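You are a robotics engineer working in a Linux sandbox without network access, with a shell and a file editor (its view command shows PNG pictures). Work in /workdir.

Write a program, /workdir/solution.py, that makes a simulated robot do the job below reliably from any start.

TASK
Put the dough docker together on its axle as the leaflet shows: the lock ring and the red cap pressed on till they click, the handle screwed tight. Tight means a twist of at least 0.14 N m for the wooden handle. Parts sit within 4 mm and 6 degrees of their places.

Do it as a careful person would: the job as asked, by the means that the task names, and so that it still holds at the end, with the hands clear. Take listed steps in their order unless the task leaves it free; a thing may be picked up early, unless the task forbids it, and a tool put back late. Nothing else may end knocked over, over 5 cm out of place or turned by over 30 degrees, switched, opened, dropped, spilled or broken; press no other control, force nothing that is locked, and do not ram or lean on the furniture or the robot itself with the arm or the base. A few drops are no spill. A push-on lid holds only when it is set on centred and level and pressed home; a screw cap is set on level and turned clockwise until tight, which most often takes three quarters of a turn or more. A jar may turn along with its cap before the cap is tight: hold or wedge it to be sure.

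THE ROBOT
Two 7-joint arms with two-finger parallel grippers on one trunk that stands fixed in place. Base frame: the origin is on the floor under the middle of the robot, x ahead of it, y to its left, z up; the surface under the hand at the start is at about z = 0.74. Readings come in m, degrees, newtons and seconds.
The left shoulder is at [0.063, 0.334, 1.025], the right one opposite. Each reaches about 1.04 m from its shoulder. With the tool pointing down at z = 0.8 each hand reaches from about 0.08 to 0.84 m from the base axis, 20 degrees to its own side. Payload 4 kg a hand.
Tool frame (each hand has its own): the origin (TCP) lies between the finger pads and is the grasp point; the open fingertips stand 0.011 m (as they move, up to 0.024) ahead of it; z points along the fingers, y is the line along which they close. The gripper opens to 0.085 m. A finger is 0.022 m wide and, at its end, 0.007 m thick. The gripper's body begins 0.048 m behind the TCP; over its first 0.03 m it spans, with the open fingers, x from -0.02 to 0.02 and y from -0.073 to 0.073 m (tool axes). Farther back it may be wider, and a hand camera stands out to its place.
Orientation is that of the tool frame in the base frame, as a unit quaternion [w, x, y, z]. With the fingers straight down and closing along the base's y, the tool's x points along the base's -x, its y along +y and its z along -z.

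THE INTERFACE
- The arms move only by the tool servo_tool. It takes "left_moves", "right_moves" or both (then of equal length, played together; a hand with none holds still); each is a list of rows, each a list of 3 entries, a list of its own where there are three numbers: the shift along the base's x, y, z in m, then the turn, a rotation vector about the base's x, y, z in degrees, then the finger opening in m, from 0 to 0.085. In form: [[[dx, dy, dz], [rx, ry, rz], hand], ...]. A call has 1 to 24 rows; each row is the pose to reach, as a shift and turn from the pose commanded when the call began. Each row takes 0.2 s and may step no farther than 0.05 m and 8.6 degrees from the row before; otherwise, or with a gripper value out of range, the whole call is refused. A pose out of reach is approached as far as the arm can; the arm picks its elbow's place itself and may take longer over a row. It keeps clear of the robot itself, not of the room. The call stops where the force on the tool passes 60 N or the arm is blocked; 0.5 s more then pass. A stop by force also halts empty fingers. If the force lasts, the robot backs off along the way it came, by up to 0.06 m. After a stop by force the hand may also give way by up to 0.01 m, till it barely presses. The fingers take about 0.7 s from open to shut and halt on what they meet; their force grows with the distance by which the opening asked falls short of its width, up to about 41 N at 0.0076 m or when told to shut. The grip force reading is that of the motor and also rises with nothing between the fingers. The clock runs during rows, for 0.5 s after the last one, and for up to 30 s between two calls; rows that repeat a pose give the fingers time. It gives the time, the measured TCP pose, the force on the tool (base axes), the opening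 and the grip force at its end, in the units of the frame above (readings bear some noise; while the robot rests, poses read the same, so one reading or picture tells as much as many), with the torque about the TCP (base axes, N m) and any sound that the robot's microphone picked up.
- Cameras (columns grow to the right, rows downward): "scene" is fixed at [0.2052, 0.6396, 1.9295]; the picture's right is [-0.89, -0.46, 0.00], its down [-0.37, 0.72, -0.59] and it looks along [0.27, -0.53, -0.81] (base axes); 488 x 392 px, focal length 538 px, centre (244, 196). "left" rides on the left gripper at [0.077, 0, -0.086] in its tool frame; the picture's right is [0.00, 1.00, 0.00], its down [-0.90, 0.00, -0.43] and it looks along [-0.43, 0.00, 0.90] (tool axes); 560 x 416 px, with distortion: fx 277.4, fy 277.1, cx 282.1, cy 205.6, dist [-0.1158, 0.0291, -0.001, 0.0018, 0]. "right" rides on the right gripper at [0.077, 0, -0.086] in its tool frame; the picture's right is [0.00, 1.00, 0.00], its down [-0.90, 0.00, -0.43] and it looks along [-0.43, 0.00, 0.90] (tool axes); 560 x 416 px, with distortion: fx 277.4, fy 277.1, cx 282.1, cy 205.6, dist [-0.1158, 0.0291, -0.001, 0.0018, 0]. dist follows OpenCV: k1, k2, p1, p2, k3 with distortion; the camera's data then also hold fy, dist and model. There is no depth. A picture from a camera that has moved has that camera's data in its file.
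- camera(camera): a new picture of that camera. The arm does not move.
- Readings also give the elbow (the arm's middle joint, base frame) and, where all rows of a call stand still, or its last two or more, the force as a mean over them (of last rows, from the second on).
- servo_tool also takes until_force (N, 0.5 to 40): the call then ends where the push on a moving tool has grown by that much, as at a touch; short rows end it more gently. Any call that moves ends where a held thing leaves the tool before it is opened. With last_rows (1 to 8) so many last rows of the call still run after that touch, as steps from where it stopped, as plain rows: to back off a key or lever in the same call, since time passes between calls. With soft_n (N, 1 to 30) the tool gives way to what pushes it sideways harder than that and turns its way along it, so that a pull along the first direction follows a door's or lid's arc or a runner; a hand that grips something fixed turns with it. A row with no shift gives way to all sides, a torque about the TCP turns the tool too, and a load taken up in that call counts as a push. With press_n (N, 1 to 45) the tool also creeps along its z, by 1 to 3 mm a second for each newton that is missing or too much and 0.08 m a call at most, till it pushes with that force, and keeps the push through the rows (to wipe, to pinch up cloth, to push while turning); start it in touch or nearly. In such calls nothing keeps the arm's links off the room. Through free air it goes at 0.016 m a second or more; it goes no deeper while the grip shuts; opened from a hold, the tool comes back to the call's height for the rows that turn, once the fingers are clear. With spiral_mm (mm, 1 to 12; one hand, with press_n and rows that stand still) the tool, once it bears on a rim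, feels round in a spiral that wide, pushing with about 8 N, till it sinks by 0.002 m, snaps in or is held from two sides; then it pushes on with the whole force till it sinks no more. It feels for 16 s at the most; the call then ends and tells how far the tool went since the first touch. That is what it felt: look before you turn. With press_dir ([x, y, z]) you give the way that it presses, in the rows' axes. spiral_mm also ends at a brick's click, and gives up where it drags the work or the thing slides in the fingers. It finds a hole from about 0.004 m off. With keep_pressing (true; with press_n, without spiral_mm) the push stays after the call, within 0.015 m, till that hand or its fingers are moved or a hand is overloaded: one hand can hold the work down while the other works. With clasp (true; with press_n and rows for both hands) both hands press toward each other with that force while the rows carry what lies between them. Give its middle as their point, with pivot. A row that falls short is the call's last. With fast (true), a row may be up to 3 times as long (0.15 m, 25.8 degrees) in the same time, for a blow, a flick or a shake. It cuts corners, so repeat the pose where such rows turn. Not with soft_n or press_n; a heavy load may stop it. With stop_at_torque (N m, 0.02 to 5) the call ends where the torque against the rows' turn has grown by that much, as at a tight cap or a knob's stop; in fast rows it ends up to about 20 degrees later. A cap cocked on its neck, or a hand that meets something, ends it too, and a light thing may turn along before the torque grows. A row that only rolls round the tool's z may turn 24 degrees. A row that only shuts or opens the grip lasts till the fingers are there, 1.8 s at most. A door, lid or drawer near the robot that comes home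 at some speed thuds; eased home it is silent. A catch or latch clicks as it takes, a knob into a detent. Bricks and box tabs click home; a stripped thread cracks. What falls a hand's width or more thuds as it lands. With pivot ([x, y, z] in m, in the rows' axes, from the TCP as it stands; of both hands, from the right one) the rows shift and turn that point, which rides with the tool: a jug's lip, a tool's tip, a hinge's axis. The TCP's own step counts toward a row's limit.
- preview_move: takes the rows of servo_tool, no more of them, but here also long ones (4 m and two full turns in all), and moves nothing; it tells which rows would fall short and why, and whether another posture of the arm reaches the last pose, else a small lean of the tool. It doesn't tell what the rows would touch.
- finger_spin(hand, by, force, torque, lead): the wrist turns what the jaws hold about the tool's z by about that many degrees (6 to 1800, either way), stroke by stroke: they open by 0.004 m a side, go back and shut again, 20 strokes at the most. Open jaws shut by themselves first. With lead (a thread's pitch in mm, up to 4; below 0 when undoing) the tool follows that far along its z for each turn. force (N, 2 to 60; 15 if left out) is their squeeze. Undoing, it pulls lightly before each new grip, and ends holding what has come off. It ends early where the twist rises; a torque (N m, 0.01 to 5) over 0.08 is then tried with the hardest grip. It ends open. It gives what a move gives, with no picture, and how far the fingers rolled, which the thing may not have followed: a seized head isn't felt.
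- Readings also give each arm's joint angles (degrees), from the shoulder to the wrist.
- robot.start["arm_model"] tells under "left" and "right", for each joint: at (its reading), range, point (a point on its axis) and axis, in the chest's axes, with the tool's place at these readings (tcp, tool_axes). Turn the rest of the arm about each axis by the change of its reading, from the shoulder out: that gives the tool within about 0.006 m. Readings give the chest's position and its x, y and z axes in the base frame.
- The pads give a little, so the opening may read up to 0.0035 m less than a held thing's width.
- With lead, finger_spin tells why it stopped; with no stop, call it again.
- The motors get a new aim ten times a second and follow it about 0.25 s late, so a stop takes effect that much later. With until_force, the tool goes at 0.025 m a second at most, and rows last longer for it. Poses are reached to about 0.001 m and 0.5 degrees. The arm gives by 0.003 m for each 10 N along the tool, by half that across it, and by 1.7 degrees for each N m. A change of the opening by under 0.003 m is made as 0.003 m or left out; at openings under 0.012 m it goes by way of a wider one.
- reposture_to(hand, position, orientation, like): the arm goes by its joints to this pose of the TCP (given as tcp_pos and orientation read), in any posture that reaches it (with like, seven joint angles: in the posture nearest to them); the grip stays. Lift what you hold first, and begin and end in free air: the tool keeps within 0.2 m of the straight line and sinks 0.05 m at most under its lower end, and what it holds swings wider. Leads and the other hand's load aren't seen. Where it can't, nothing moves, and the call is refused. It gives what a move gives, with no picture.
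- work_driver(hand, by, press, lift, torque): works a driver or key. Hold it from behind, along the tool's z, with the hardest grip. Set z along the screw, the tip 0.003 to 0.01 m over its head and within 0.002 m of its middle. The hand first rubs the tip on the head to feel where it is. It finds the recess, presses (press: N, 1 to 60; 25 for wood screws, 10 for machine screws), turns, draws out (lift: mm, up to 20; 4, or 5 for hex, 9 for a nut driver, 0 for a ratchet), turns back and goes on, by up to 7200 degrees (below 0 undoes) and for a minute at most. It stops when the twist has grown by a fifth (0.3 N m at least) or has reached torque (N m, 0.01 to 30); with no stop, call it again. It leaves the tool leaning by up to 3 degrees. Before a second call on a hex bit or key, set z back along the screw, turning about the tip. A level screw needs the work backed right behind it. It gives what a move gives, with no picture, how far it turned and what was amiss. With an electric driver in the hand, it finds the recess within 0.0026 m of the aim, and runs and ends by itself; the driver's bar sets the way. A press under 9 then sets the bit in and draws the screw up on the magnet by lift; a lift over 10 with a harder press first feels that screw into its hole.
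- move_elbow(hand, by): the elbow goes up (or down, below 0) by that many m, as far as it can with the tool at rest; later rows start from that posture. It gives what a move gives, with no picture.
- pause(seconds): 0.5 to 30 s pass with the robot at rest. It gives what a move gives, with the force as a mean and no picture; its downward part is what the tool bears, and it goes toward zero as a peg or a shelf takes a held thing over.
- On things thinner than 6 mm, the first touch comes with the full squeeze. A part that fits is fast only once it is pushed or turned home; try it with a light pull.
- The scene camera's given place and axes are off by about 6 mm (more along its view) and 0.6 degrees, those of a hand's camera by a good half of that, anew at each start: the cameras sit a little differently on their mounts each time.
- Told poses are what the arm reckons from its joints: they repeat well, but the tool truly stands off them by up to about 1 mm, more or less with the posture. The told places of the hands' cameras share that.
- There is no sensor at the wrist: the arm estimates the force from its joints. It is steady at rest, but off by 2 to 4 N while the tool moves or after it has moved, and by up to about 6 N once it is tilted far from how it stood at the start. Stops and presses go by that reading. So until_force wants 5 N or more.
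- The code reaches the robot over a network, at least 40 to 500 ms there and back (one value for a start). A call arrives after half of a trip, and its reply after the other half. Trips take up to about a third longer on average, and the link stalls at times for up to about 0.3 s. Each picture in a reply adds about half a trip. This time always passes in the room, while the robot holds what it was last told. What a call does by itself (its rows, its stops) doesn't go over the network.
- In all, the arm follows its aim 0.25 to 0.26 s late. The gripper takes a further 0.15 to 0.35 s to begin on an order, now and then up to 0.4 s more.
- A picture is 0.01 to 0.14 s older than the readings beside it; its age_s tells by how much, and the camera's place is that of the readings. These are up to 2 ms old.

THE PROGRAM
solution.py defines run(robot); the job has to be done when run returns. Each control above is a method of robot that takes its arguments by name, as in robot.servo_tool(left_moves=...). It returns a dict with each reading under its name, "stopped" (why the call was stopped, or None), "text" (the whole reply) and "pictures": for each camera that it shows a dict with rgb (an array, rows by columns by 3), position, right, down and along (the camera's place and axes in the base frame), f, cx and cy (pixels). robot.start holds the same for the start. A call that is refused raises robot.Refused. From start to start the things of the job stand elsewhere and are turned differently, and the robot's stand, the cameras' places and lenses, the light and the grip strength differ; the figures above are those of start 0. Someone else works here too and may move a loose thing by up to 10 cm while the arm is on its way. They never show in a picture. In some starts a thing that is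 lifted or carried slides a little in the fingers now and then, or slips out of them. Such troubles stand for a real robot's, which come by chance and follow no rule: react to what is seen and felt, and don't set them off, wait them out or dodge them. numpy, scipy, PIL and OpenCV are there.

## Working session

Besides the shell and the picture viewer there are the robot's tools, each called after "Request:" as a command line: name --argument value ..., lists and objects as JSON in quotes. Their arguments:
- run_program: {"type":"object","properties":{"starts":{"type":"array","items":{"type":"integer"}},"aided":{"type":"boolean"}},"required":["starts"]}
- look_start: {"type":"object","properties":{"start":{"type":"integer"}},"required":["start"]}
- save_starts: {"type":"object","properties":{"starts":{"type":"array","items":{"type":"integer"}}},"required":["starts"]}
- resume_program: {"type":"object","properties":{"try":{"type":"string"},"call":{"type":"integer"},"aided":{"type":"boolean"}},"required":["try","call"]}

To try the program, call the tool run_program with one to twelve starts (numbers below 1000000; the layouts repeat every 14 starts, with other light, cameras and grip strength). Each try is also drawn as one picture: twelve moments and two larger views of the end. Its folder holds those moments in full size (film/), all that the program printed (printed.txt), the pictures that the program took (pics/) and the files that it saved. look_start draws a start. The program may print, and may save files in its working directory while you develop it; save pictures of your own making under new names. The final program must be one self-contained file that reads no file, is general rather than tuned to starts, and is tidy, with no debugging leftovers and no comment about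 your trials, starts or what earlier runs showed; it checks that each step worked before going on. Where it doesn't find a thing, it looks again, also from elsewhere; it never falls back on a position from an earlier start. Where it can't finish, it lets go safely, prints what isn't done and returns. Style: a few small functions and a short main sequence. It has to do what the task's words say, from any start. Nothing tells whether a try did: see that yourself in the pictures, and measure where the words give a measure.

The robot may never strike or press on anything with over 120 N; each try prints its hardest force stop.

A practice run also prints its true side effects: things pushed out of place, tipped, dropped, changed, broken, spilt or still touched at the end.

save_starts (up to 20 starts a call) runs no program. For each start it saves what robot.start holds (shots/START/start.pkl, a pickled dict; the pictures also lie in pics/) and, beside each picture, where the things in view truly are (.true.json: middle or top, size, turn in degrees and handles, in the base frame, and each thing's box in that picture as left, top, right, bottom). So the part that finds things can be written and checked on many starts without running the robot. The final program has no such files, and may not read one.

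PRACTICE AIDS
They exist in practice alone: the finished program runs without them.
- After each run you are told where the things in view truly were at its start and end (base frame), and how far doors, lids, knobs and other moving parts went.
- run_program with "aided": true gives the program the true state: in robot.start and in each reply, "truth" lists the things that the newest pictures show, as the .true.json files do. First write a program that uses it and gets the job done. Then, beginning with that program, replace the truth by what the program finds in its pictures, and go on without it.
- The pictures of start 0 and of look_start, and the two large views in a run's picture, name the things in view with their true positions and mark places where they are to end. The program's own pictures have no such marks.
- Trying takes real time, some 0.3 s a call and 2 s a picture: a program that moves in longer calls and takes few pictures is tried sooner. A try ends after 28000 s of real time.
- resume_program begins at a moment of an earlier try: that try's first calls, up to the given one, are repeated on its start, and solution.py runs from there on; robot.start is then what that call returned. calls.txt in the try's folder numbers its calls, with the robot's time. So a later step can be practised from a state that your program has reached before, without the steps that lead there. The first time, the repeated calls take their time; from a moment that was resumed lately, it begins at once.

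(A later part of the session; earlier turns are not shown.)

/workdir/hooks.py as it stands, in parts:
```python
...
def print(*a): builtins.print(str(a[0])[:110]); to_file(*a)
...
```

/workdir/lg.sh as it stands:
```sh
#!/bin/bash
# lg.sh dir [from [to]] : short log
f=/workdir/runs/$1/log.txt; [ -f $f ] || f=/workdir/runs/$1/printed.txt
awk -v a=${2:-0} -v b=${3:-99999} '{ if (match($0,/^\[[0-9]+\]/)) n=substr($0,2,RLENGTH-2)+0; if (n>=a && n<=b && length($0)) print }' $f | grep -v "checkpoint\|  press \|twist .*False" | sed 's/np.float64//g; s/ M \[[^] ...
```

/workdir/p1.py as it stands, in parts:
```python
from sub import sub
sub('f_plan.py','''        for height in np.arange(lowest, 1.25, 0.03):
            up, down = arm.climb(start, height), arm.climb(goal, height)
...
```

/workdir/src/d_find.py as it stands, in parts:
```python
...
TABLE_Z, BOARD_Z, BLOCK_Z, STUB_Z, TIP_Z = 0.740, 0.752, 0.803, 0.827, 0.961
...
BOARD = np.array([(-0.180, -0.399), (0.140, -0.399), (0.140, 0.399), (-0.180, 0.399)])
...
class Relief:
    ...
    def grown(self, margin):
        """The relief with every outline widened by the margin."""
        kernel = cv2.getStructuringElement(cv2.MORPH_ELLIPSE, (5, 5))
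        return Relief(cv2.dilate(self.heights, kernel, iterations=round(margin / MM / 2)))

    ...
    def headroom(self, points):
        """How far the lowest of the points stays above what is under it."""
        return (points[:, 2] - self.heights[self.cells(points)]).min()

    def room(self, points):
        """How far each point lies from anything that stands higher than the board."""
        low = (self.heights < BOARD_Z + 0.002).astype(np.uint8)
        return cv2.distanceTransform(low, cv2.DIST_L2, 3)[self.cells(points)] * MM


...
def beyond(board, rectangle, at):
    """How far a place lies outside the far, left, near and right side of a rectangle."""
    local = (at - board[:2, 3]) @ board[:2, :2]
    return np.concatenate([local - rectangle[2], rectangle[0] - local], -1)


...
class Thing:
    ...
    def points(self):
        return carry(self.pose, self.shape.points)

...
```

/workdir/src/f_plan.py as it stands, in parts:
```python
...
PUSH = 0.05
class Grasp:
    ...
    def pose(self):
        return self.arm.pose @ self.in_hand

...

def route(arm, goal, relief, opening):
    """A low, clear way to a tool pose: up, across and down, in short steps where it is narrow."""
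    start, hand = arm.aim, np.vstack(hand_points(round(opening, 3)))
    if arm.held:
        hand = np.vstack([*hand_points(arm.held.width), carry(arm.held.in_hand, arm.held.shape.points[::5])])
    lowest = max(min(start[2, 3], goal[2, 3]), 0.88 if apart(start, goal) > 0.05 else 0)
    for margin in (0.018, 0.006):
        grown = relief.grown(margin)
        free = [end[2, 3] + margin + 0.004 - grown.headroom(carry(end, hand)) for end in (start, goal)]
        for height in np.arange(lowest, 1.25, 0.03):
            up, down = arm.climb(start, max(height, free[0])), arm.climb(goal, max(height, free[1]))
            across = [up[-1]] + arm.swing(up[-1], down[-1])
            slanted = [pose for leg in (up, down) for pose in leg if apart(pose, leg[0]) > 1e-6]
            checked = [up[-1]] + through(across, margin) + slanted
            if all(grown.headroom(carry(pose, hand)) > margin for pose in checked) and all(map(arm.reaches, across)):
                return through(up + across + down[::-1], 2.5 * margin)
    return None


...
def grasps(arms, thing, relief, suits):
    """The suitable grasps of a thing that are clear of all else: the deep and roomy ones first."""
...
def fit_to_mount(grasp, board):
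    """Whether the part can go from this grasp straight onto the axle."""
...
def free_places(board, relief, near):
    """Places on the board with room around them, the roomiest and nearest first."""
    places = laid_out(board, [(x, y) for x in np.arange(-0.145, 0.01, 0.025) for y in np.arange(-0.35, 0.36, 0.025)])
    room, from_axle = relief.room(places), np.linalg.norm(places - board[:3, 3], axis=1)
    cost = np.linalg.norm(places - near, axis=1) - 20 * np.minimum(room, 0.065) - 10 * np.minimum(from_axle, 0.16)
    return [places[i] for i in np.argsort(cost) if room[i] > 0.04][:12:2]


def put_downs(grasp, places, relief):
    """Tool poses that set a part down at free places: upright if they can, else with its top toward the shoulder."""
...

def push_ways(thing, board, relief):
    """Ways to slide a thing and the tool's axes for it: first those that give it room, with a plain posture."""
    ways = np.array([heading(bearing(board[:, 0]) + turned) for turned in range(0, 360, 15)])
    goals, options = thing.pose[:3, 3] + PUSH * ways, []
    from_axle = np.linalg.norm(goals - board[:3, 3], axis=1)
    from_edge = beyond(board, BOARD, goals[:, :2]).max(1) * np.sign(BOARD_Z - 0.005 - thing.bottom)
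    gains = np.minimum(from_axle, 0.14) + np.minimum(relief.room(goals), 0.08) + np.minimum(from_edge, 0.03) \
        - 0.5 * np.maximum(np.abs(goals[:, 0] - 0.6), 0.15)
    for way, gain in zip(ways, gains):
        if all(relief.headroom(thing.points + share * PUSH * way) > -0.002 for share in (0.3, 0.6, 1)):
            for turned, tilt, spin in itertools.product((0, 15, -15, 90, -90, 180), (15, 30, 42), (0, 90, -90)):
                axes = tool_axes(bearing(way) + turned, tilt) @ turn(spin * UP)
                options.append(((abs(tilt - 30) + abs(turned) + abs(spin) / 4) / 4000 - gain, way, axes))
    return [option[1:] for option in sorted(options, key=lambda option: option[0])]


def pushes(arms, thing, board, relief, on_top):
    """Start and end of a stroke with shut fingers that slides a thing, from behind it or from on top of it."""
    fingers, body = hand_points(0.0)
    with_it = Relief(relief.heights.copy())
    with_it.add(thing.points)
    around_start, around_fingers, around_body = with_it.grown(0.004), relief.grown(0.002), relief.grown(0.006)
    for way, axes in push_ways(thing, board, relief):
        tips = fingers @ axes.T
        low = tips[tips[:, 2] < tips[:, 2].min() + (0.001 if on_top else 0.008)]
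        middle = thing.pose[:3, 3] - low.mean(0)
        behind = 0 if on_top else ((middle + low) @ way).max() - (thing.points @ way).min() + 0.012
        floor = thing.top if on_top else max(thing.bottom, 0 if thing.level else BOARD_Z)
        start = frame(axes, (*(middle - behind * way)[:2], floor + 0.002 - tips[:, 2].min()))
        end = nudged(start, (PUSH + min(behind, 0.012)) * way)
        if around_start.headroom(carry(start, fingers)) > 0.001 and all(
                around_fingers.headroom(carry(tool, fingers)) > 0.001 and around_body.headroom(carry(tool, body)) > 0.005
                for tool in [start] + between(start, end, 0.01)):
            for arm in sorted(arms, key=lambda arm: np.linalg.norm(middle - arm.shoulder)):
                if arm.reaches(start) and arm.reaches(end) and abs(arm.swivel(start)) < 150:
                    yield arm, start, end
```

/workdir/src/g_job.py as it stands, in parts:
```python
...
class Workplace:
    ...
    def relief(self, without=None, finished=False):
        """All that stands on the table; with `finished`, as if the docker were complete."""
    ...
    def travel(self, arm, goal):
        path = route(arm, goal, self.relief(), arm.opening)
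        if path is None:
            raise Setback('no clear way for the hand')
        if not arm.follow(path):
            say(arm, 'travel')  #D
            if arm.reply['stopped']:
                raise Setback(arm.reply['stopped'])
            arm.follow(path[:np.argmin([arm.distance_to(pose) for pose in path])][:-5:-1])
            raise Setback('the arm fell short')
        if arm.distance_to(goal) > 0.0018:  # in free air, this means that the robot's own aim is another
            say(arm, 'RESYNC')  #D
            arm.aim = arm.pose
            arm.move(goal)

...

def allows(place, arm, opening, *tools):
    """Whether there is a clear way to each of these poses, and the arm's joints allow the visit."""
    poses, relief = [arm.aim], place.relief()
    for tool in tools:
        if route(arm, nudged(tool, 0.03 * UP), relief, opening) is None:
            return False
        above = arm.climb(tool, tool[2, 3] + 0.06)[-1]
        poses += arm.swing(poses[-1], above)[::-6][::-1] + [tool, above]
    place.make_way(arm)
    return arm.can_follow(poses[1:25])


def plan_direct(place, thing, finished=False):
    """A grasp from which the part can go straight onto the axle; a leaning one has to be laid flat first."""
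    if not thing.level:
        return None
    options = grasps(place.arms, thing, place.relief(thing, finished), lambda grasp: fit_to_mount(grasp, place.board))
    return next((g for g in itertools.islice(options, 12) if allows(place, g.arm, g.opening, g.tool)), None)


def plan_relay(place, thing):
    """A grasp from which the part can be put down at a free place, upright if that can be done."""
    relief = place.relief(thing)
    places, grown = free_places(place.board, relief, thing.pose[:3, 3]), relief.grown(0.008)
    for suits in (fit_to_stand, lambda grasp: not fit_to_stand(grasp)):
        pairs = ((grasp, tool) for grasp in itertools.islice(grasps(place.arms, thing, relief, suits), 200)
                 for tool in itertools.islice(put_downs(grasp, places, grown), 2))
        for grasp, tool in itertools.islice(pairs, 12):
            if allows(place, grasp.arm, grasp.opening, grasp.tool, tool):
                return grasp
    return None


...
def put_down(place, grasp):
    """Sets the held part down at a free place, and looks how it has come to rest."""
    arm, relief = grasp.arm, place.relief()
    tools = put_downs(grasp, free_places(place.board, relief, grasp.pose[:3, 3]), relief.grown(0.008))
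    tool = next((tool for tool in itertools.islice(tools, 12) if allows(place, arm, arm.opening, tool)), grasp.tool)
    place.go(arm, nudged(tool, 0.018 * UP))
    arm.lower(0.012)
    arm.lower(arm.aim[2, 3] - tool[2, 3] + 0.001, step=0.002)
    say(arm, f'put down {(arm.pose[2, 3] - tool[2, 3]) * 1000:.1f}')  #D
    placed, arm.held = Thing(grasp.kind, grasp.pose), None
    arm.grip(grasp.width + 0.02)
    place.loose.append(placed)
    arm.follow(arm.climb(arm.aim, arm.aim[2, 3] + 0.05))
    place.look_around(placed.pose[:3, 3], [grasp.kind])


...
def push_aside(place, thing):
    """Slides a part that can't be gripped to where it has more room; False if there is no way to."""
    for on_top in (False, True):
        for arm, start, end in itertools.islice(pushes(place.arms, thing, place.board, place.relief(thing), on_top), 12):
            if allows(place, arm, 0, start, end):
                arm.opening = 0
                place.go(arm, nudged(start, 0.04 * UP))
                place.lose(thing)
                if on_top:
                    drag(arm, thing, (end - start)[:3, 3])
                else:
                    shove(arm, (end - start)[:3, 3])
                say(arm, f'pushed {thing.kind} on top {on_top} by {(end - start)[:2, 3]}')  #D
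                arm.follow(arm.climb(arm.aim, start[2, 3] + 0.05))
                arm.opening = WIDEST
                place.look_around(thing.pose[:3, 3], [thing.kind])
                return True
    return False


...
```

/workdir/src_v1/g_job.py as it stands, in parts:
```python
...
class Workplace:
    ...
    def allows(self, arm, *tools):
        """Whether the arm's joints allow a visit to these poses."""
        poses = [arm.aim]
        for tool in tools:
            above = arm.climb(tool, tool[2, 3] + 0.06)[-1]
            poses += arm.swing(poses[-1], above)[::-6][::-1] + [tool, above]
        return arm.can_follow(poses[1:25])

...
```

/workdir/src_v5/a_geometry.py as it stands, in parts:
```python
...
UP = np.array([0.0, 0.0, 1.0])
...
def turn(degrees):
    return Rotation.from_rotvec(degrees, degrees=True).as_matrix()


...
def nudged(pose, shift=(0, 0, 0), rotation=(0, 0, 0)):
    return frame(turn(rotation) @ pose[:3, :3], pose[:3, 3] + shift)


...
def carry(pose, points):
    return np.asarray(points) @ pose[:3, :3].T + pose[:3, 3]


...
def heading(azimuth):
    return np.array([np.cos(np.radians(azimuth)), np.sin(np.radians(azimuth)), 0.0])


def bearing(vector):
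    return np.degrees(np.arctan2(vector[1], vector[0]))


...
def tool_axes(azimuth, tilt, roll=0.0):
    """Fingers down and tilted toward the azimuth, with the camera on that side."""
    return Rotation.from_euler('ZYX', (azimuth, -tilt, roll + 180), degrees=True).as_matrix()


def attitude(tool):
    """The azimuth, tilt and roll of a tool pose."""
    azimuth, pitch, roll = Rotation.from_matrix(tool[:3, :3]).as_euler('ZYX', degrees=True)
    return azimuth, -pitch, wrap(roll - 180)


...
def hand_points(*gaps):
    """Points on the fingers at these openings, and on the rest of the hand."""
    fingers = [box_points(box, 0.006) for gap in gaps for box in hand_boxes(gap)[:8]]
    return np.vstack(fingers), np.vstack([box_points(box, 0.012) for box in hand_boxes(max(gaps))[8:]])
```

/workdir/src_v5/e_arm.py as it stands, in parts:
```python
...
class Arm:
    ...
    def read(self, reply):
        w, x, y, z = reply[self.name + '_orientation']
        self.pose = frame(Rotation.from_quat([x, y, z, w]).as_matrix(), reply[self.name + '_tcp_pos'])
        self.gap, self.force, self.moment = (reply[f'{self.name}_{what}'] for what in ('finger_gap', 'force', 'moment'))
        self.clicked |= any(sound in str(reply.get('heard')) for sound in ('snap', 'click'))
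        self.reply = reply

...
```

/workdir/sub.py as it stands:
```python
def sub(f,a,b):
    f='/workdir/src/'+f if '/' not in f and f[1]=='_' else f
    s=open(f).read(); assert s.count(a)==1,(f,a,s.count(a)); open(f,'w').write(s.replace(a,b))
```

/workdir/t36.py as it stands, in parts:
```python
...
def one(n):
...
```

```bash
cd /workdir && cat > t37.py <<'E'
import dev,t36
from t36 import *
r0=dev.route
def route(arm,goal,relief,opening):
    p=r0(arm,goal,relief,opening)
    print('  route',arm.name[0],'held' if arm.held else '',arm.aim[:3,3].round(3),np.round(attitude(arm.aim)),'->',goal[:3,3].round(3),np.round(attitude(goal)),round(opening,3),p is not None)
    return p
dev.route=route
print(one(int(sys.argv[1])))
E
python3 t37.py 214 | sed -n '1,8p;17,20p'; python3 t37.py 591 | sed -n '1,7p;17,30p'
```

```text
  route r  [ 0.5  -0.48  1.08] [-19.   4.   0.] -> [ 0.733 -0.138  0.813] [-62.  -8.   0.] 0.04 True
  route r  [ 0.5  -0.48  1.08] [-19.   4.   0.] -> [0.642 0.076 0.813] [168.  -8.   0.] 0.04 True
  route r  [ 0.5  -0.48  1.08] [-19.   4.   0.] -> [ 0.733 -0.138  0.853] [-62.  -8.   0.] 0.04 True
  route r  [ 0.733 -0.138  0.853] [-62.  -8.   0.] -> [ 0.733 -0.138  0.813] [-62.  -8.   0.] 0.04 True
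  route r  [ 0.733 -0.138  0.853] [-62.  -8.   0.] -> [0.642 0.076 0.813] [168.  -8.   0.] 0.04 True
  route r  [ 0.733 -0.138  0.853] [-62.  -8.   0.] -> [ 0.733 -0.138  0.833] [-62.  -8.   0.] 0.04 True
  route r held [ 0.733 -0.138  0.783] [-62.  -8.   0.] -> [0.642 0.076 0.813] [168.  -8.   0.] 0.012 False
  route r held [ 0.733 -0.138  0.783] [-62.  -8.   0.] -> [ 0.631 -0.325  0.813] [-132.   -8.    0.] 0.012 False
  route r held [ 0.733 -0.138  0.783] [-62.  -8.   0.] -> [0.643 0.101 0.813] [170.  -8.   0.] 0.012 False
  route r held [ 0.733 -0.138  0.783] [-62.  -8.   0.] -> [ 0.559 -0.297  0.813] [-129.   -8.   -0.] 0.012 False
  route r held [ 0.733 -0.138  0.783] [-62.  -8.   0.] -> [ 0.733 -0.138  0.801] [-62.  -8.   0.] 0.012 True
  route r  [ 0.733 -0.138  0.832] [-62.  -8.   0.] -> [ 0.733 -0.138  0.812] [-62.  -8.   0.] 0.04 True
  route r  [ 0.5  -0.48  1.08] [-19.   4.   0.] -> [ 0.731 -0.121  0.807] [26. -3.  0.] 0.048 False
  route r  [ 0.5  -0.48  1.08] [-19.   4.   0.] -> [ 0.731 -0.121  0.807] [26. -3.  0.] 0.048 False
  route r  [ 0.5  -0.48  1.08] [-19.   4.   0.] -> [ 0.731 -0.121  0.808] [26. -3.  0.] 0.048 False
  route r  [ 0.5  -0.48  1.08] [-19.   4.   0.] -> [ 0.731 -0.121  0.808] [26. -3.  0.] 0.048 False
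  route r  [ 0.5  -0.48  1.08] [-19.   4.   0.] -> [ 0.733 -0.12   0.808] [26. -3.  0.] 0.048 False
  route r  [ 0.5  -0.48  1.08] [-19.   4.   0.] -> [ 0.733 -0.12   0.808] [26. -3.  0.] 0.048 False
  route r  [ 0.5  -0.48  1.08] [-19.   4.   0.] -> [ 0.731 -0.132  0.807] [-44.  -8.   0.] 0.048 False
  route r  [ 0.73  -0.133  0.847] [-54.  -8.   0.] -> [ 0.733 -0.12   0.808] [26. -3.  0.] 0.048 False
  route r  [ 0.73  -0.133  0.847] [-54.  -8.   0.] -> [ 0.731 -0.132  0.807] [-44.  -8.   0.] 0.048 True
  route r  [ 0.73  -0.133  0.847] [-54.  -8.   0.] -> [ 0.66  -0.304  0.807] [ 3. -8.  0.] 0.048 True
  route r  [ 0.73  -0.133  0.847] [-54.  -8.   0.] -> [ 0.731 -0.132  0.807] [-44.  -8.   0.] 0.048 True
  route r held [ 0.731 -0.132  0.777] [-44.  -8.   0.] -> [ 0.66  -0.304  0.807] [ 3. -8.  0.] 0.027 False
  route r held [ 0.731 -0.132  0.777] [-44.  -8.   0.] -> [ 0.657 -0.297  0.807] [48. -8.  0.] 0.027 False
  route r held [ 0.731 -0.132  0.777] [-44.  -8.   0.] -> [ 0.658 -0.311  0.807] [-42.  -8.   0.] 0.027 False
  route r held [ 0.731 -0.132  0.777] [-44.  -8.   0.] -> [ 0.65  -0.294  0.807] [93. -8.  0.] 0.027 False
  route r held [ 0.731 -0.132  0.777] [-44.  -8.   0.] -> [ 0.651 -0.314  0.807] [-87.  -8.   0.] 0.027 False
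  route r held [ 0.731 -0.132  0.777] [-44.  -8.   0.] -> [ 0.643 -0.297  0.807] [138.  -8.   0.] 0.027 False
  route r held [ 0.731 -0.132  0.777] [-44.  -8.   0.] -> [ 0.644 -0.311  0.807] [-132.   -8.   -0.] 0.027 False
  route r held [ 0.731 -0.132  0.777] [-44.  -8.   0.] -> [ 0.635 -0.302  0.807] [ 3. -8.  0.] 0.027 False
  route r held [ 0.731 -0.132  0.777] [-44.  -8.   0.] -> [ 0.632 -0.295  0.807] [48. -8.  0.] 0.027 False
  route r held [ 0.731 -0.132  0.777] [-44.  -8.   0.] -> [ 0.633 -0.309  0.807] [-42.  -8.   0.] 0.027 False
```

```bash
cd /workdir && python3 - <<'E'
from sub import sub
sub('f_plan.py','''def route(arm, goal, relief, opening):
    """A low, clear way to a tool pose: up, across and down, in short steps where it is narrow."""
    start, hand = arm.aim, np.vstack(hand_points(round(opening, 3)))
    if arm.held:
        hand = np.vstack([*hand_points(arm.held.width), carry(arm.held.in_hand, arm.held.shape.points[::5])])
    lowest''','''def bulk(gap, grasp=None):
    """Points on the hand, and on what it holds."""
    load = [carry(grasp.in_hand, grasp.shape.points[::5])] if grasp else []
    return np.vstack([*hand_points(round(gap, 3)), *load])


def route(arm, goal, relief, hand):
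    """A low, clear way to a tool pose: up, across and down, in short steps where it is narrow."""
    start = arm.aim
    lowest''')
sub('g_job.py','route(arm, goal, self.relief(), arm.opening)','route(arm, goal, self.relief(), bulk(arm.held.width if arm.held else arm.opening, arm.held))')
sub('g_job.py','''def allows(place, arm, opening, *tools):''','''def allows(place, relief, arm, hand, *tools):''')
sub('g_job.py','''    poses, relief = [arm.aim], place.relief()
    for tool in tools:
        if route(arm, nudged(tool, 0.03 * UP), relief, opening) is None:''','''    poses = [arm.aim]
    for tool in tools:
        if route(arm, nudged(tool, 0.03 * UP), relief, hand) is None:''')
sub('g_job.py','''    options = grasps(place.arms, thing, place.relief(thing, finished), lambda grasp: fit_to_mount(grasp, place.board))
    return next((g for g in itertools.islice(options, 12) if allows(place, g.arm, g.opening, g.tool)), None)
''','''    relief = place.relief(thing, finished)
    options = itertools.islice(grasps(place.arms, thing, relief, lambda grasp: fit_to_mount(grasp, place.board)), 12)
    return next((g for g in options if allows(place, relief, g.arm, bulk(g.opening, g), g.tool)), None)
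''')
sub('g_job.py','allows(place, grasp.arm, grasp.opening, grasp.tool, tool)','allows(place, relief, grasp.arm, bulk(grasp.opening, grasp), grasp.tool, tool)')
sub('g_job.py','''    arm, relief = grasp.arm, place.relief()
    tools = put_downs(grasp, free_places(place.board, relief, grasp.pose[:3, 3]), relief.grown(0.008))
    tool = next((tool for tool in itertools.islice(tools, 12) if allows(place, arm, arm.opening, tool)), grasp.tool)''','''    arm, relief, hand = grasp.arm, place.relief(), bulk(grasp.width, grasp)
    tools = put_downs(grasp, free_places(place.board, relief, grasp.pose[:3, 3]), relief.grown(0.008))
    tool = next((tool for tool in itertools.islice(tools, 12) if allows(place, relief, arm, hand, tool)), grasp.tool)''')
sub('g_job.py','''    for on_top in (False, True):
        for arm, start, end in itertools.islice(pushes(place.arms, thing, place.board, place.relief(thing), on_top), 12):
            if allows(place, arm, 0, start, end):''','''    relief = place.relief(thing)
    for on_top in (False, True):
        for arm, start, end in itertools.islice(pushes(place.arms, thing, place.board, relief, on_top), 12):
            if allows(place, relief, arm, bulk(0), start, end):''')
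E
sed -i 's/def route(arm,goal,relief,opening)/def route(arm,goal,relief,opening)/; s/round(opening,3),//' t37.py; time python3 t36.py 214 591 168 459 137 256 298
```

```text
214 handle block [ 0.064 -0.005] [ 0.72 -0.11] ['shove-78', 'relay', 'relay'] 7
591 lock ring block [ 0.069 -0.017] [ 0.72 -0.12] ['relay', 'FAIL clear way for the hand'] 17
168 collar block [0.049 0.016] [ 0.71 -0.09] ['FAIL her gripped nor pushed'] 4
459 handle table [0.261 0.289] [0.92 0.19] ['shove1', 'shove1', 'FAIL her gripped nor pushed'] 4
137 handle leaf [ 0.084 -0.004] [ 0.76 -0.09] ['shove-93', 'relay', 'relay'] 4
256 handle block [0.012 0.063] [ 0.69 -0.02] ['relay', 'relay', 'relay'] 8
298 handle block [0.069 0.008] [ 0.74 -0.08] ['shove72', 'relay', 'relay'] 5
block 3FF33
table F
leaf 3
real	0m24.810s
user	0m46.952s
sys	0m0.613s
```

```bash
cd /workdir && python3 t37.py 591 | grep -v "^  route r  .*False" | head -12;  python3 t37.py 591 | tail -3
```

```text
  route r  [ 0.5  -0.48  1.08] [-19.   4.   0.] -> [ 0.73  -0.133  0.807] [-54.  -8.   0.] True
  route r  [ 0.5  -0.48  1.08] [-19.   4.   0.] -> [ 0.66  -0.304  0.807] [ 3. -8.  0.] True
  route r  [ 0.5  -0.48  1.08] [-19.   4.   0.] -> [ 0.73  -0.133  0.847] [-54.  -8.   0.] True
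  route r  [ 0.73  -0.133  0.847] [-54.  -8.   0.] -> [ 0.731 -0.132  0.807] [-44.  -8.   0.] True
  route r  [ 0.73  -0.133  0.847] [-54.  -8.   0.] -> [ 0.66  -0.304  0.807] [ 3. -8.  0.] True
  route r  [ 0.73  -0.133  0.847] [-54.  -8.   0.] -> [ 0.731 -0.132  0.807] [-44.  -8.   0.] True
  route r held [ 0.731 -0.132  0.777] [-44.  -8.   0.] -> [ 0.66  -0.304  0.807] [ 3. -8.  0.] False
  route r held [ 0.731 -0.132  0.777] [-44.  -8.   0.] -> [ 0.657 -0.297  0.807] [48. -8.  0.] False
  route r held [ 0.731 -0.132  0.777] [-44.  -8.   0.] -> [ 0.658 -0.311  0.807] [-42.  -8.   0.] False
  route r held [ 0.731 -0.132  0.777] [-44.  -8.   0.] -> [ 0.65  -0.294  0.807] [93. -8.  0.] False
  route r held [ 0.731 -0.132  0.777] [-44.  -8.   0.] -> [ 0.651 -0.314  0.807] [-87.  -8.   0.] False
  route r held [ 0.731 -0.132  0.777] [-44.  -8.   0.] -> [ 0.643 -0.297  0.807] [138.  -8.   0.] False
  route l  [0.5  0.48 1.08] [19.  4.  0.] -> [ 0.727 -0.064  0.815] [177.   0.  42.] True
  route r  [ 0.728 -0.132  0.826] [-44.  -8.   0.] -> [ 0.5  -0.48  1.08] [-19.   4.   0.] False
(591, 'lock ring', 'block', array([ 0.069, -0.017]), array([ 0.72, -0.12]), ['relay', 'FAIL clear way for the hand'], 17)
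```

```bash
cd /workdir && python3 - <<'E'
from sub import sub
sub('g_job.py','''    poses = [arm.aim]
    for tool in tools:
        if route(arm, nudged(tool, 0.03 * UP), relief, hand) is None:''','''    poses, relief = [arm.aim], relief.grown(0.006)  # with room to spare, so that there is a way back, too
    for tool in tools:
        if route(arm, nudged(tool, 0.03 * UP), relief, hand) is None:''')
E
time python3 t36.py $(python3 -c "print(*[n for n in range(126,1400) if n//7%6==0])") | grep -E "FAIL|^block"
```

```text
168 collar block [0.049 0.016] [ 0.71 -0.09] ['FAIL her gripped nor pushed'] 4
717 lock ring block [ 0.072 -0.007] [ 0.73 -0.11] ['FAIL ngers at the lock ring'] 7
718 handle block [ 0.061 -0.002] [0.74 0.09] ['shove-87', 'shove63', 'shove-72', 'relay', 'relay', 'FAIL way to take the handle'] 9
803 cap block [ 0.046 -0.027] [ 0.72 -0.06] ['FAIL her gripped nor pushed'] 4
1265 cap block [0.068 0.009] [ 0.73 -0.09] ['FAIL the fingers at the cap'] 7
block 0101200F001200000032000002000100300010020000101000000100000020000002000000200011120000002001000100200FF00000020010001F0100010000101002000400000021100002000000100000010000001000010201000020000112F0000030000002000000200
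real	4m41.700s
user	9m11.739s
sys	0m3.595s
```

```bash
cd /workdir && time python3 t9.py $(seq 0 13)
```

```text
0 (45s): relay spacer lean 0, relay wheel lean 0, PUSH wheel, PUSH wheel, |, relay wheel lean 0, relay handle lean 0
1 (27s): relay spacer lean 0, |, relay handle lean 0
2 (31s): relay core lean 0, relay handle lean 90, |, PUSH spacer, relay spacer lean 0, relay wheel lean 0, relay handle lean 0
3 (30s): relay spacer lean 0, |, relay wheel lean 0, relay handle lean 0
4 (28s): relay handle lean 90, |, relay wheel lean 0, relay handle lean 0
5 (24s): relay handle lean 90, |, relay handle lean 0
6 (29s): relay spacer lean 0, relay handle lean 90, relay core lean 0, |, relay wheel lean 0, relay wheel lean 0, relay collar lean 0, relay handle lean 0
7 (24s): |, relay spacer lean 0, relay handle lean 0
8 (27s): relay wheel lean 0, |, relay wheel lean 0, relay spacer lean 0, relay wheel lean 0, relay collar lean 0, relay handle lean 0
9 (24s): relay handle lean 90, |, relay lock ring lean 0, relay handle lean 0
10 (27s): PUSH spacer, relay handle lean 0, |
11 (23s): relay handle lean 0, |, relay wheel lean 0, relay lock ring lean 0
12 (28s): relay spacer lean 0, |, relay handle lean 90, relay handle lean 0
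13 (29s): relay spacer lean 0, |, relay wheel lean 0, relay handle lean 0
real	3m19.245s
user	6m30.396s
sys	0m2.888s
```

```bash
cd /workdir && cp src/f_plan.py /tmp/f_plan.py && python3 - <<'E'
from sub import sub
sub('f_plan.py','''    for way, axes in push_ways(thing, board, relief):
''','''    spots = thing.pose[:3, 3] + np.outer((0, 0.008), heading(bearing((thing.pose - board)[:, 3])))
    for spot, (way, axes) in itertools.product(spots, push_ways(thing, board, relief)):
''')
sub('f_plan.py','middle = thing.pose[:3, 3] - low.mean(0)','middle = spot - low.mean(0)')
E
python3 t36.py 168 803 1265 717
```

```text
168 collar block [0.049 0.016] [ 0.71 -0.09] ['shove-74', 'shove61'] 10
803 cap block [ 0.046 -0.027] [ 0.72 -0.06] ['shove81', 'shove-69'] 8
1265 cap block [0.068 0.009] [ 0.73 -0.09] ['FAIL the fingers at the cap'] 7
717 lock ring block [ 0.072 -0.007] [ 0.73 -0.11] ['FAIL ngers at the lock ring'] 7
block 22FF
```

```bash
cd /workdir && python3 - <<'E'
from sub import sub
s=open('src/f_plan.py').read(); i=s.index('def push_ways('); j=s.index('def pushes(')
s=s[:i]+'''def push_ways(thing, board, relief):
    """Ways to slide a thing and the tool's axes for it: first those that give it room, with a plain posture."""
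    ways = [heading(bearing(board[:, 0]) + turned) for turned in range(0, 360, 15)]
    places, options = thing.pose[:3, 3] + PUSH * np.array([0 * UP] + ways), []
    from_axle = np.linalg.norm(places - board[:3, 3], axis=1)
    from_edge = beyond(board, BOARD, places[:, :2]).max(1) * np.sign(BOARD_Z - 0.005 - thing.bottom)
    merits = np.minimum(from_axle, 0.14) + np.minimum(relief.room(places), 0.08) + np.minimum(from_edge, 0.03) \\
        - 0.5 * np.maximum(np.abs(places[:, 0] - 0.6), 0.15)
    for way, gain in zip(ways, merits[1:] - merits[0]):
        if gain > -0.01 and all(relief.headroom(thing.points + share * PUSH * way) > -0.002 for share in (0.3, 0.6, 1)):
            for turned, tilt, spin in itertools.product((0, 15, -15, 90, -90, 180), (15, 30, 42), (0, 90, -90)):
                axes = tool_axes(bearing(way) + turned, tilt) @ turn(spin * UP)
                options.append(((abs(tilt - 30) + abs(turned) + abs(spin) / 4) / 4000 - gain, way, axes))
    return [option[1:] for option in sorted(options, key=lambda option: option[0])]


'''+s[j:]
open('src/f_plan.py','w').write(s)
E
python3 t36.py 168 803 718 459 214; python3 build.py x0.py
```

```text
168 collar block [0.049 0.016] [ 0.71 -0.09] ['shove-74', 'shove61'] 10
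803 cap block [ 0.046 -0.027] [ 0.72 -0.06] ['shove81', 'shove-69'] 9
718 handle block [ 0.061 -0.002] [0.74 0.09] ['shove-87', 'shove63', 'shove-72', 'relay', 'relay', 'FAIL way to take the handle'] 8
459 handle table [0.261 0.289] [0.92 0.19] ['shove61', 'shove-119', 'shove61', 'shove-119', 'shove61', 'FAIL way to take the handle'] 10
214 handle block [ 0.064 -0.005] [ 0.72 -0.11] ['shove-78', 'relay', 'relay'] 6
block 22F3
table F
1665 lines
```

Request:
run_program --starts '[56,58,62,64,66,57]'

```text
start 56: the program ran to its end; ended at 1145 s after 482 calls; force stops 0; side effects: none; picture: runs/030_start56/film.png
truly, at the start (base frame, m): brass collar middle [0.439, -0.289, 0.744], turned -52.0 degrees; brass collar middle [0.551, -0.163, 0.756], turned -151.0 degrees; square core middle [0.72, -0.228, 0.805], turned -93.0 degrees; spiked wheel middle [0.723, -0.143, 0.757], turned -23.0 degrees; spacer ring middle [0.715, -0.308, 0.757], turned -93.0 degrees; spiked wheel middle [0.816, 0.231, 0.756], turned 10.0 degrees; spacer ring middle [0.581, -0.436, 0.757], turned 67.0 degrees; spiked wheel middle [0.729, 0.253, 0.757], turned 114.0 degrees; spacer ring middle [0.646, -0.157, 0.757], turned 39.0 degrees; spiked wheel middle [0.596, -0.004, 0.757], turned 21.0 degrees; spacer ring middle [0.669, -0.44, 0.757], turned -146.0 degrees; spiked wheel middle [0.608, 0.13, 0.757], turned -134.0 degrees; lock ring middle [0.739, 0.124, 0.756], turned 21.0 degrees; wooden handle middle [0.61, -0.278, 0.764], turned -111.0 degrees; handle cap middle [0.499, -0.182, 0.76], turned -86.0 degrees; docker axle middle [0.656, -0.104, 0.856], turned -93.0 degrees
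truly, at the end (base frame, m): brass collar middle [0.656, -0.104, 0.944], turned -20.0 degrees; square core middle [0.656, -0.104, 0.888], turned -97.0 degrees; spiked wheel middle [0.655, -0.104, 0.865], turned 83.0 degrees; spiked wheel middle [0.656, -0.104, 0.924], turned -7.0 degrees; spacer ring middle [0.656, -0.104, 0.914], turned 83.0 degrees; spiked wheel middle [0.656, -0.104, 0.904], turned 83.0 degrees; spiked wheel middle [0.656, -0.104, 0.845], turned -6.0 degrees; spiked wheel middle [0.656, -0.104, 0.884], turned 173.0 degrees; lock ring middle [0.656, -0.104, 0.936], turned -7.0 degrees; wooden handle middle [0.656, -0.105, 0.987], turned -161.0 degrees; handle cap middle [0.656, -0.105, 1.027], turned -87.0 degrees; wooden tray middle [0.569, 0.641, 0.755], turned -93.0 degrees
The docker is put together.
real 3023 s

start 58: the program ran to its end; ended at 1105 s after 545 calls; force stops 0; side effects: none; picture: runs/030_start58/film.png
truly, at the start (base frame, m): brass collar middle [0.505, 0.119, 0.756], turned 134.0 degrees; brass collar middle [0.558, 0.09, 0.756], turned -39.0 degrees; square core middle [0.754, 0.062, 0.805], turned 98.0 degrees; spiked wheel middle [0.759, 0.156, 0.757], turned -115.0 degrees; spacer ring middle [0.652, -0.134, 0.757], turned -161.0 degrees; spiked wheel middle [0.652, 0.394, 0.757], turned -157.0 degrees; spacer ring middle [0.848, -0.157, 0.754], turned -57.0 degrees; spiked wheel middle [0.733, 0.402, 0.757], turned -86.0 degrees; spacer ring middle [0.691, 0.139, 0.757], turned 103.0 degrees; spiked wheel middle [0.639, 0.275, 0.757], turned -50.0 degrees; spacer ring middle [0.725, -0.174, 0.757], turned 174.0 degrees; spiked wheel middle [0.643, 0.483, 0.755], turned 128.0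 degrees; lock ring middle [0.731, 0.472, 0.756], turned -153.0 degrees; wooden handle middle [0.707, -0.015, 0.764], turned -56.0 degrees; handle cap middle [0.614, 0.063, 0.76], turned 18.0 degrees; docker axle middle [0.688, 0.079, 0.856], turned -86.0 degrees
truly, at the end (base frame, m): spiked wheel middle [0.687, 0.079, 0.845], turned -178.0 degrees; spiked wheel middle [0.687, 0.079, 0.884], turned -178.0 degrees; spiked wheel middle [0.687, 0.079, 0.904], turned -87.0 degrees; spiked wheel middle [0.687, 0.079, 0.865], turned -87.0 degrees; spiked wheel middle [0.687, 0.079, 0.924], turned -177.0 degrees; lock ring middle [0.687, 0.079, 0.936], turned -177.0 degrees; wooden handle middle [0.688, 0.079, 0.987], turned 121.0 degrees; handle cap middle [0.688, 0.079, 1.027], turned 42.0 degrees
Setback: stopped in row 7 (right hand): the held thing left the tool; the commanded pose is now the measured o
The docker is put together.
real 2830 s

start 62: the program ran to its end; ended at 1289 s after 559 calls; force stops 0; side effects: none; picture: runs/030_start62/film.png
truly, at the start (base frame, m): brass collar middle [0.477, -0.243, 0.75], turned 80.0 degrees; brass collar middle [0.531, -0.258, 0.756], turned -161.0 degrees; square core middle [0.772, -0.067, 0.805], turned -177.0 degrees; spiked wheel middle [0.711, 0.056, 0.757], turned -122.0 degrees; spacer ring middle [0.617, -0.097, 0.757], turned -108.0 degrees; spiked wheel middle [0.647, 0.223, 0.757], turned -159.0 degrees; spacer ring middle [0.78, -0.364, 0.757], turned 156.0 degrees; spiked wheel middle [0.835, 0.249, 0.755], turned 63.0 degrees; spacer ring middle [0.722, -0.305, 0.757], turned 21.0 degrees; spiked wheel middle [0.617, 0.06, 0.757], turned -118.0 degrees; spacer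 ring middle [0.661, -0.314, 0.757], turned 172.0 degrees; spiked wheel middle [0.647, 0.329, 0.754], turned 153.0 degrees; lock ring middle [0.744, 0.303, 0.756], turned 166.0 degrees; wooden handle middle [0.691, -0.152, 0.764], turned -19.0 degrees; handle cap middle [0.591, -0.169, 0.76], turned -96.0 degrees; docker axle middle [0.673, -0.084, 0.856], turned -93.0 degrees
truly, at the end (base frame, m): brass collar middle [0.673, -0.084, 0.944], turned 44.0 degrees; brass collar middle [0.672, -0.084, 0.831], turned -179.0 degrees; square core middle [0.673, -0.084, 0.888], turned 87.0 degrees; spiked wheel middle [0.672, -0.083, 0.845], turned 177.0 degrees; spacer ring middle [0.672, -0.083, 0.855], turned -93.0 degrees; spiked wheel middle [0.673, -0.084, 0.884], turned 177.0 degrees; spiked wheel middle [0.672, -0.083, 0.904], turned -3.0 degrees; spiked wheel middle [0.673, -0.083, 0.865], turned -93.0 degrees; spiked wheel middle [0.673, -0.083, 0.924], turned -3.0 degrees; lock ring middle [0.673, -0.084, 0.936], turned 87.0 degrees; wooden handle middle [0.673, -0.084, 0.987], turned -70.0 degrees; handle cap middle [0.673, -0.084, 1.027], turned -88.0 degrees; wooden tray middle [0.585, 0.662, 0.755], turned -93.0 degrees
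The docker is put together.
real 3162 s

start 64: the program ran to its end; ended at 1367 s after 603 calls; force stops 0; side effects: none; picture: runs/030_start64/film.png
truly, at the start (base frame, m): brass collar middle [0.448, 0.068, 0.75], turned 75.0 degrees; brass collar middle [0.533, -0.234, 0.756], turned 91.0 degrees; square core middle [0.574, 0.14, 0.805], turned 107.0 degrees; spiked wheel middle [0.661, -0.065, 0.757], turned -62.0 degrees; spacer ring middle [0.594, -0.093, 0.757], turned -179.0 degrees; spiked wheel middle [0.661, 0.446, 0.753], turned 148.0 degrees; spacer ring middle [0.765, -0.295, 0.757], turned -119.0 degrees; spiked wheel middle [0.785, 0.343, 0.754], turned 109.0 degrees; spacer ring middle [0.71, -0.142, 0.757], turned 3.0 degrees; spiked wheel middle [0.711, 0.065, 0.757], turned 125.0 degrees; spacer ring middle [0.78, -0.231, 0.755], turned -101.0 degrees; spiked wheel middle [0.605, 0.291, 0.757], turned -99.0 degrees; lock ring middle [0.732, 0.257, 0.756], turned -58.0 degrees; wooden handle middle [0.642, 0.189, 0.764], turned 171.0 degrees; handle cap middle [0.49, -0.082, 0.76], turned -169.0 degrees; docker axle middle [0.636, 0.035, 0.856], turned -90.0 degrees
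truly, at the end (base frame, m): spiked wheel middle [0.636, 0.034, 0.845], turned -92.0 degrees; spiked wheel middle [0.636, 0.034, 0.924], turned -1.0 degrees; spiked wheel middle [0.636, 0.034, 0.904], turned 89.0 degrees; spiked wheel middle [0.636, 0.034, 0.865], turned 88.0 degrees; spiked wheel middle [0.636, 0.034, 0.884], turned -91.0 degrees; lock ring middle [0.636, 0.034, 0.936], turned -90.0 degrees; wooden handle middle [0.636, 0.035, 0.987], turned 62.0 degrees; handle cap middle [0.636, 0.035, 1.027], turned -164.0 degrees
Setback: no room for the fingers at the collar.
Setback: no room for the fingers at the collar.
The docker is put together.
real 3369 s

start 66: the program ran to its end; ended at 1026 s after 512 calls; force stops 0; side effects: none; picture: runs/030_start66/film.png
truly, at the start (base frame, m): brass collar middle [0.48, 0.116, 0.744], turned -15.0 degrees; brass collar middle [0.504, 0.044, 0.756], turned 4.0 degrees; square core middle [0.669, 0.155, 0.805], turned 75.0 degrees; spiked wheel middle [0.754, 0.178, 0.757], turned -163.0 degrees; spacer ring middle [0.641, -0.102, 0.757], turned -77.0 degrees; spiked wheel middle [0.734, 0.319, 0.757], turned -87.0 degrees; spacer ring middle [0.751, -0.156, 0.757], turned 170.0 degrees; spiked wheel middle [0.689, 0.423, 0.757], turned 90.0 degrees; spacer ring middle [0.743, 0.09, 0.757], turned 110.0 degrees; spiked wheel middle [0.61, 0.239, 0.757], turned -167.0 degrees; spacer ring middle [0.718, -0.266, 0.757], turned 58.0 degrees; spiked wheel middle [0.801, 0.357, 0.757], turned -88.0 degrees; lock ring middle [0.605, 0.411, 0.756], turned 173.0 degrees; wooden handle middle [0.645, -0.024, 0.764], turned 99.0 degrees; handle cap middle [0.522, -0.096, 0.76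], turned -109.0 degrees; docker axle middle [0.682, 0.091, 0.856], turned -87.0 degrees
truly, at the end (base frame, m): brass collar middle [0.682, 0.091, 0.944], turned -41.0 degrees; spiked wheel middle [0.682, 0.091, 0.845], turned -174.0 degrees; spacer ring middle [0.682, 0.091, 0.875], turned -86.0 degrees; spiked wheel middle [0.682, 0.091, 0.884], turned -84.0 degrees; spacer ring middle [0.682, 0.091, 0.894], turned -175.0 degrees; spiked wheel middle [0.682, 0.09, 0.924], turned 96.0 degrees; spacer ring middle [0.682, 0.091, 0.855], turned 5.0 degrees; spiked wheel middle [0.682, 0.091, 0.865], turned -175.0 degrees; spacer ring middle [0.682, 0.09, 0.914], turned 96.0 degrees; spiked wheel middle [0.682, 0.091, 0.904], turned -174.0 degrees; lock ring middle [0.682, 0.091, 0.936], turned -174.0 degrees; wooden handle middle [0.682, 0.091, 0.987], turned -113.0 degrees; handle cap middle [0.682, 0.091, 1.027], turned -105.0 degrees
Setback: stopped in row 18 (left hand): the held thing left the tool; the commanded pose is now the measured o
Setback: stopped in row 12 (left hand): the held thing left the tool; the commanded pose is now the measured o
The docker is put together.
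real 2587 s

start 57: the program ran to its end; ended at 900 s after 464 calls; force stops 0; side effects: none; picture: runs/030_start57/film.png
truly, at the start (base frame, m): brass collar middle [0.502, -0.376, 0.756], turned -139.0 degrees; brass collar middle [0.503, -0.208, 0.756], turned -109.0 degrees; square core middle [0.723, -0.221, 0.805], turned -137.0 degrees; spiked wheel middle [0.727, -0.004, 0.757], turned -57.0 degrees; spacer ring middle [0.587, -0.08, 0.757], turned -10.0 degrees; spiked wheel middle [0.713, 0.157, 0.757], turned -92.0 degrees; spacer ring middle [0.565, -0.415, 0.757], turned -142.0 degrees; spiked wheel middle [0.76, 0.264, 0.757], turned 127.0 degrees; spacer ring middle [0.661, -0.23, 0.757], turned -109.0 degrees; spiked wheel middle [0.614, 0.089, 0.757], turned 125.0 degrees; spacer ring middle [0.694, -0.339, 0.757], turned -51.0 degrees; spiked wheel middle [0.617, 0.2, 0.757], turned -93.0 degrees; lock ring middle [0.604, 0.304, 0.756], turned 74.0 degrees; wooden handle middle [0.572, -0.232, 0.764], turned 34.0 degrees; handle cap middle [0.516, -0.102, 0.76], turned -161.0 degrees; docker axle middle [0.639, -0.065, 0.856], turned -92.0 degrees
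truly, at the end (base frame, m): brass collar middle [0.638, -0.065, 0.944], turned -118.0 degrees; square core middle [0.638, -0.065, 0.888], turned 175.0 degrees; spiked wheel middle [0.638, -0.065, 0.845], turned -95.0 degrees; spacer ring middle [0.638, -0.065, 0.855], turned -5.0 degrees; spiked wheel middle [0.638, -0.065, 0.884], turned -94.0 degrees; spacer ring middle [0.638, -0.065, 0.914], turned -95.0 degrees; spiked wheel middle [0.638, -0.065, 0.924], turned 85.0 degrees; spacer ring middle [0.639, -0.065, 0.875], turned -94.0 degrees; spiked wheel middle [0.639, -0.065, 0.865], turned 86.0 degrees; spacer ring middle [0.638, -0.065, 0.894], turned -5.0 degrees; spiked wheel middle [0.638, -0.065, 0.904], turned -95.0 degrees; lock ring middle [0.638, -0.065, 0.936], turned 85.0 degrees; wooden handle middle [0.638, -0.065, 0.987], turned -157.0 degrees; handle cap middle [0.638, -0.065, 1.027], turned -162.0 degrees
The docker is put together.
real 2538 s
```

```bash
cd /workdir; cp -r src src_v6; cat ev.sh; ./ev.sh 030 | cut -c1-220
```

```text
#!/bin/bash
# ev.sh run : notable events of each start
for d in /workdir/runs/$1_start*; do n=$(basename $d); f=$d/log.txt; [ -f $f ] || f=$d/printed.txt; echo == $n; W=150 /workdir/lg.sh $n | grep "Setback\|twist.*True\|gone\|touched\|TEXT\|offer (-\?[12]\|offer (-\?0.5\|slid [2-9]\|slid -\?[0-9][0-9]\|pushed\|travel\|Not done\|thud\|Trace\|Error" | sed 's/ err .*gap/ gap/; s/ q \[[^]]*\]\?//' | cut -c1-${W:-120} | head -${N:-25}; grep -c "'snap'" $f; grep -o "'heard': '[^']*'" $f | sort | uniq -c | grep -v snap; done
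== 030_start56
[447] twist 0.79 0.0241 True 0.2
[467] offer (-1, 0) depth 6.1 off [-0.2 -0.4] r z 1.0492 gap 0.022
2
== 030_start57
[253] held lock ring ref -1.6 slid 2.8 [0.9 -0. -2.8] 29.5 0.77 
[349] held handle ref 3.9 slid 4.7 [0.6 0. -4.7] -0.0 0.66 
[437] twist 0.71 0.0239 True 0.1
2
== 030_start58
[65] travel r z 0.8810 gap 0.0652 stopped in row 7 (right hand): th
Setback: stopped in row 7 (right hand): the held thing left the tool
[282] pushed spacer on top False by [0.0342 -0.0517] r z 0.7794 gap 0.0
[515] twist 0.67 0.0241 True 0.4
2
== 030_start62
[330] held lock ring ref -1.5 slid 2.0 [-0.1 -0.6 -0. ] 4.4 0.83 
[533] twist 0.57 0.0242 True 0.1
2
== 030_start64
Setback: no room for the fingers at the collar.
Setback: no room for the fingers at the collar.
[102] pushed collar on top True by [-0.0431 0.0254] r z 0.7812 gap 0.0
[155] offer (-1, 0) depth 10.3 off [-1.1 -0.2] r z 0.9791 gap 0.0194
[574] twist 0.68 0.0241 True 0.0
2
== 030_start66
[33] pushed spacer on top False by [0.0035 -0.0619] l z 0.7777 gap 0.0
[221] travel l z 1.0047 gap 0.0435 stopped in row 18 (left hand): th
Setback: stopped in row 18 (left hand): the held thing left the tool
[239] travel l z 0.9720 gap 0.0435 stopped in row 12 (left hand): th
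Setback: stopped in row 12 (left hand): the held thing left the tool
[256] pushed wheel on top False by [-0.0035 0.0619] l z 0.7806 gap 0.0
[323] offer (-1, 0) depth 10.0 off [-0.8 -0.7] r z 0.9570 gap 0.0316
[482] twist 0.6 0.0244 True 0.5
2
      2 'heard': 'thud'
```

```bash
cd /workdir && grep -E "pushed|on top" runs/030_*/log.txt | sed 's/ M \[[^]]*\] Mz [-0-9.]*//; s/ gap .*\] / /' | cut -c6-200; W=230 ./lg.sh 030_start64 | grep -i -E "collar" | grep -v "^\[26\]" | cut -c1-200
```

```text
030_start58/log.txt:[282] pushed spacer on top False by [ 0.0342 -0.0517] r t 604.4 z 0.7794 err [ 0.1 -0.4  0.9] att [-131.    0.   30.] F [3.1, -1.9, -0.3]  
030_start64/log.txt:[100] on top r t 309.1 z 0.7843 err [0.3 0.2 0.1] att [150.  30.  -0.] F [-1.0, 0.2, 0.5] stopped in row 3 (right hand): the force on the tool changed by as muc 
030_start64/log.txt:[102] pushed collar on top True by [-0.0431  0.0254] r t 313.1 z 0.7812 err [-0.5 -0.1 -0.1] att [150.  30.  -0.] F [0.7, 0.0, -1.3]  
030_start66/log.txt:[33] pushed spacer on top False by [ 0.0035 -0.0619] l t 106.7 z 0.7777 err [ 0.5 -0.1  1. ] att [  3.   0. -42.] F [-0.9, -1.3, -0.8]  
030_start66/log.txt:[256] pushed wheel on top False by [-0.0035  0.0619] l t 516.6 z 0.7806 err [0.1 0.3 0.3] att [93. 15.  0.] F [-0.8, 1.8, 0.5]  
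[58] found [('collar', [0.448, 0.068, 0.744], 0, (0.7))]
[64] confirm collar [2.8 1.1 0. ] [0. 0. 8.7] [0.68]
Setback: no room for the fingers at the collar.
[75] found [('wheel', [0.492, 0.16, 0.757], 0, (0.76)), ('collar', [0.449, 0.067, 0.744], 0, (0.69))]
[82] confirm collar [2.7 1.5 0. ] [0. 0. 0.6] [0.73]
Setback: no room for the fingers at the collar.
[93] found [('wheel', [0.493, 0.16, 0.757], 0, (0.73)), ('collar', [0.449, 0.067, 0.744], 0, (0.7))]
[102] pushed collar on top True by [-0.0431 0.0254] r z 0.7812 err [-0.5 -0.1 -0.1] att [150. 30. -0.] F [0.7, 0.0, -1.3] gap 0.0 q [17, 64, -40, 73, 8, 61, 105] 
[111] found [('collar', [0.445, 0.068, 0.744], 0, (0.68))]
[135] found [('cap', [0.49, -0.081, 0.761], 0, (0.97)), ('wheel', [0.661, -0.065, 0.757], 0, (0.95)), ('spacer', [0.594, -0.093, 0.757], 0, (0.92)), ('collar', [0.532, -0.234, 0.756], 0, (0.92)), ('lo
[139] confirm collar [1.7 0.4 -0. ] [0. -0. 0.1] [0.73]
[143] picked collar r z 0.7682 err [0.2 -0.5 -0.1] att [178. 12. -0.] F [1.1, 1.1, 0.1] gap 0.0194 q [19, 67, -52, 71, 40, 70, 109] 
[146] held collar ref 0.0 slid 0.0 [1.3 0.2 0. ] -0.0 0.81 
[152] held collar ref 0.0 slid 0.0 [-0.3 -0. 0. ] -0.0 0.77 
[159] inspect collar -2.4 0.75 [-0. -0.1] others [(6, 0.44)] 
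[441] confirm collar [-0.3 -0. 0. ] [0. -0. 1.4] [0.92]
[445] picked collar r z 0.7801 err [0.2 0.1 0.2] att [14. 22. 0.] F [1.4, 0.8, 0.4] gap 0.0191 q [9, 37, -2, 122, 7, -1, -4] 
[447] held collar ref 0.0 slid 0.0 [-0.2 -0.2 0. ] -0.0 0.8 
[454] inspect collar 0.6 0.73 [-0.2 0.4] others [] 
```

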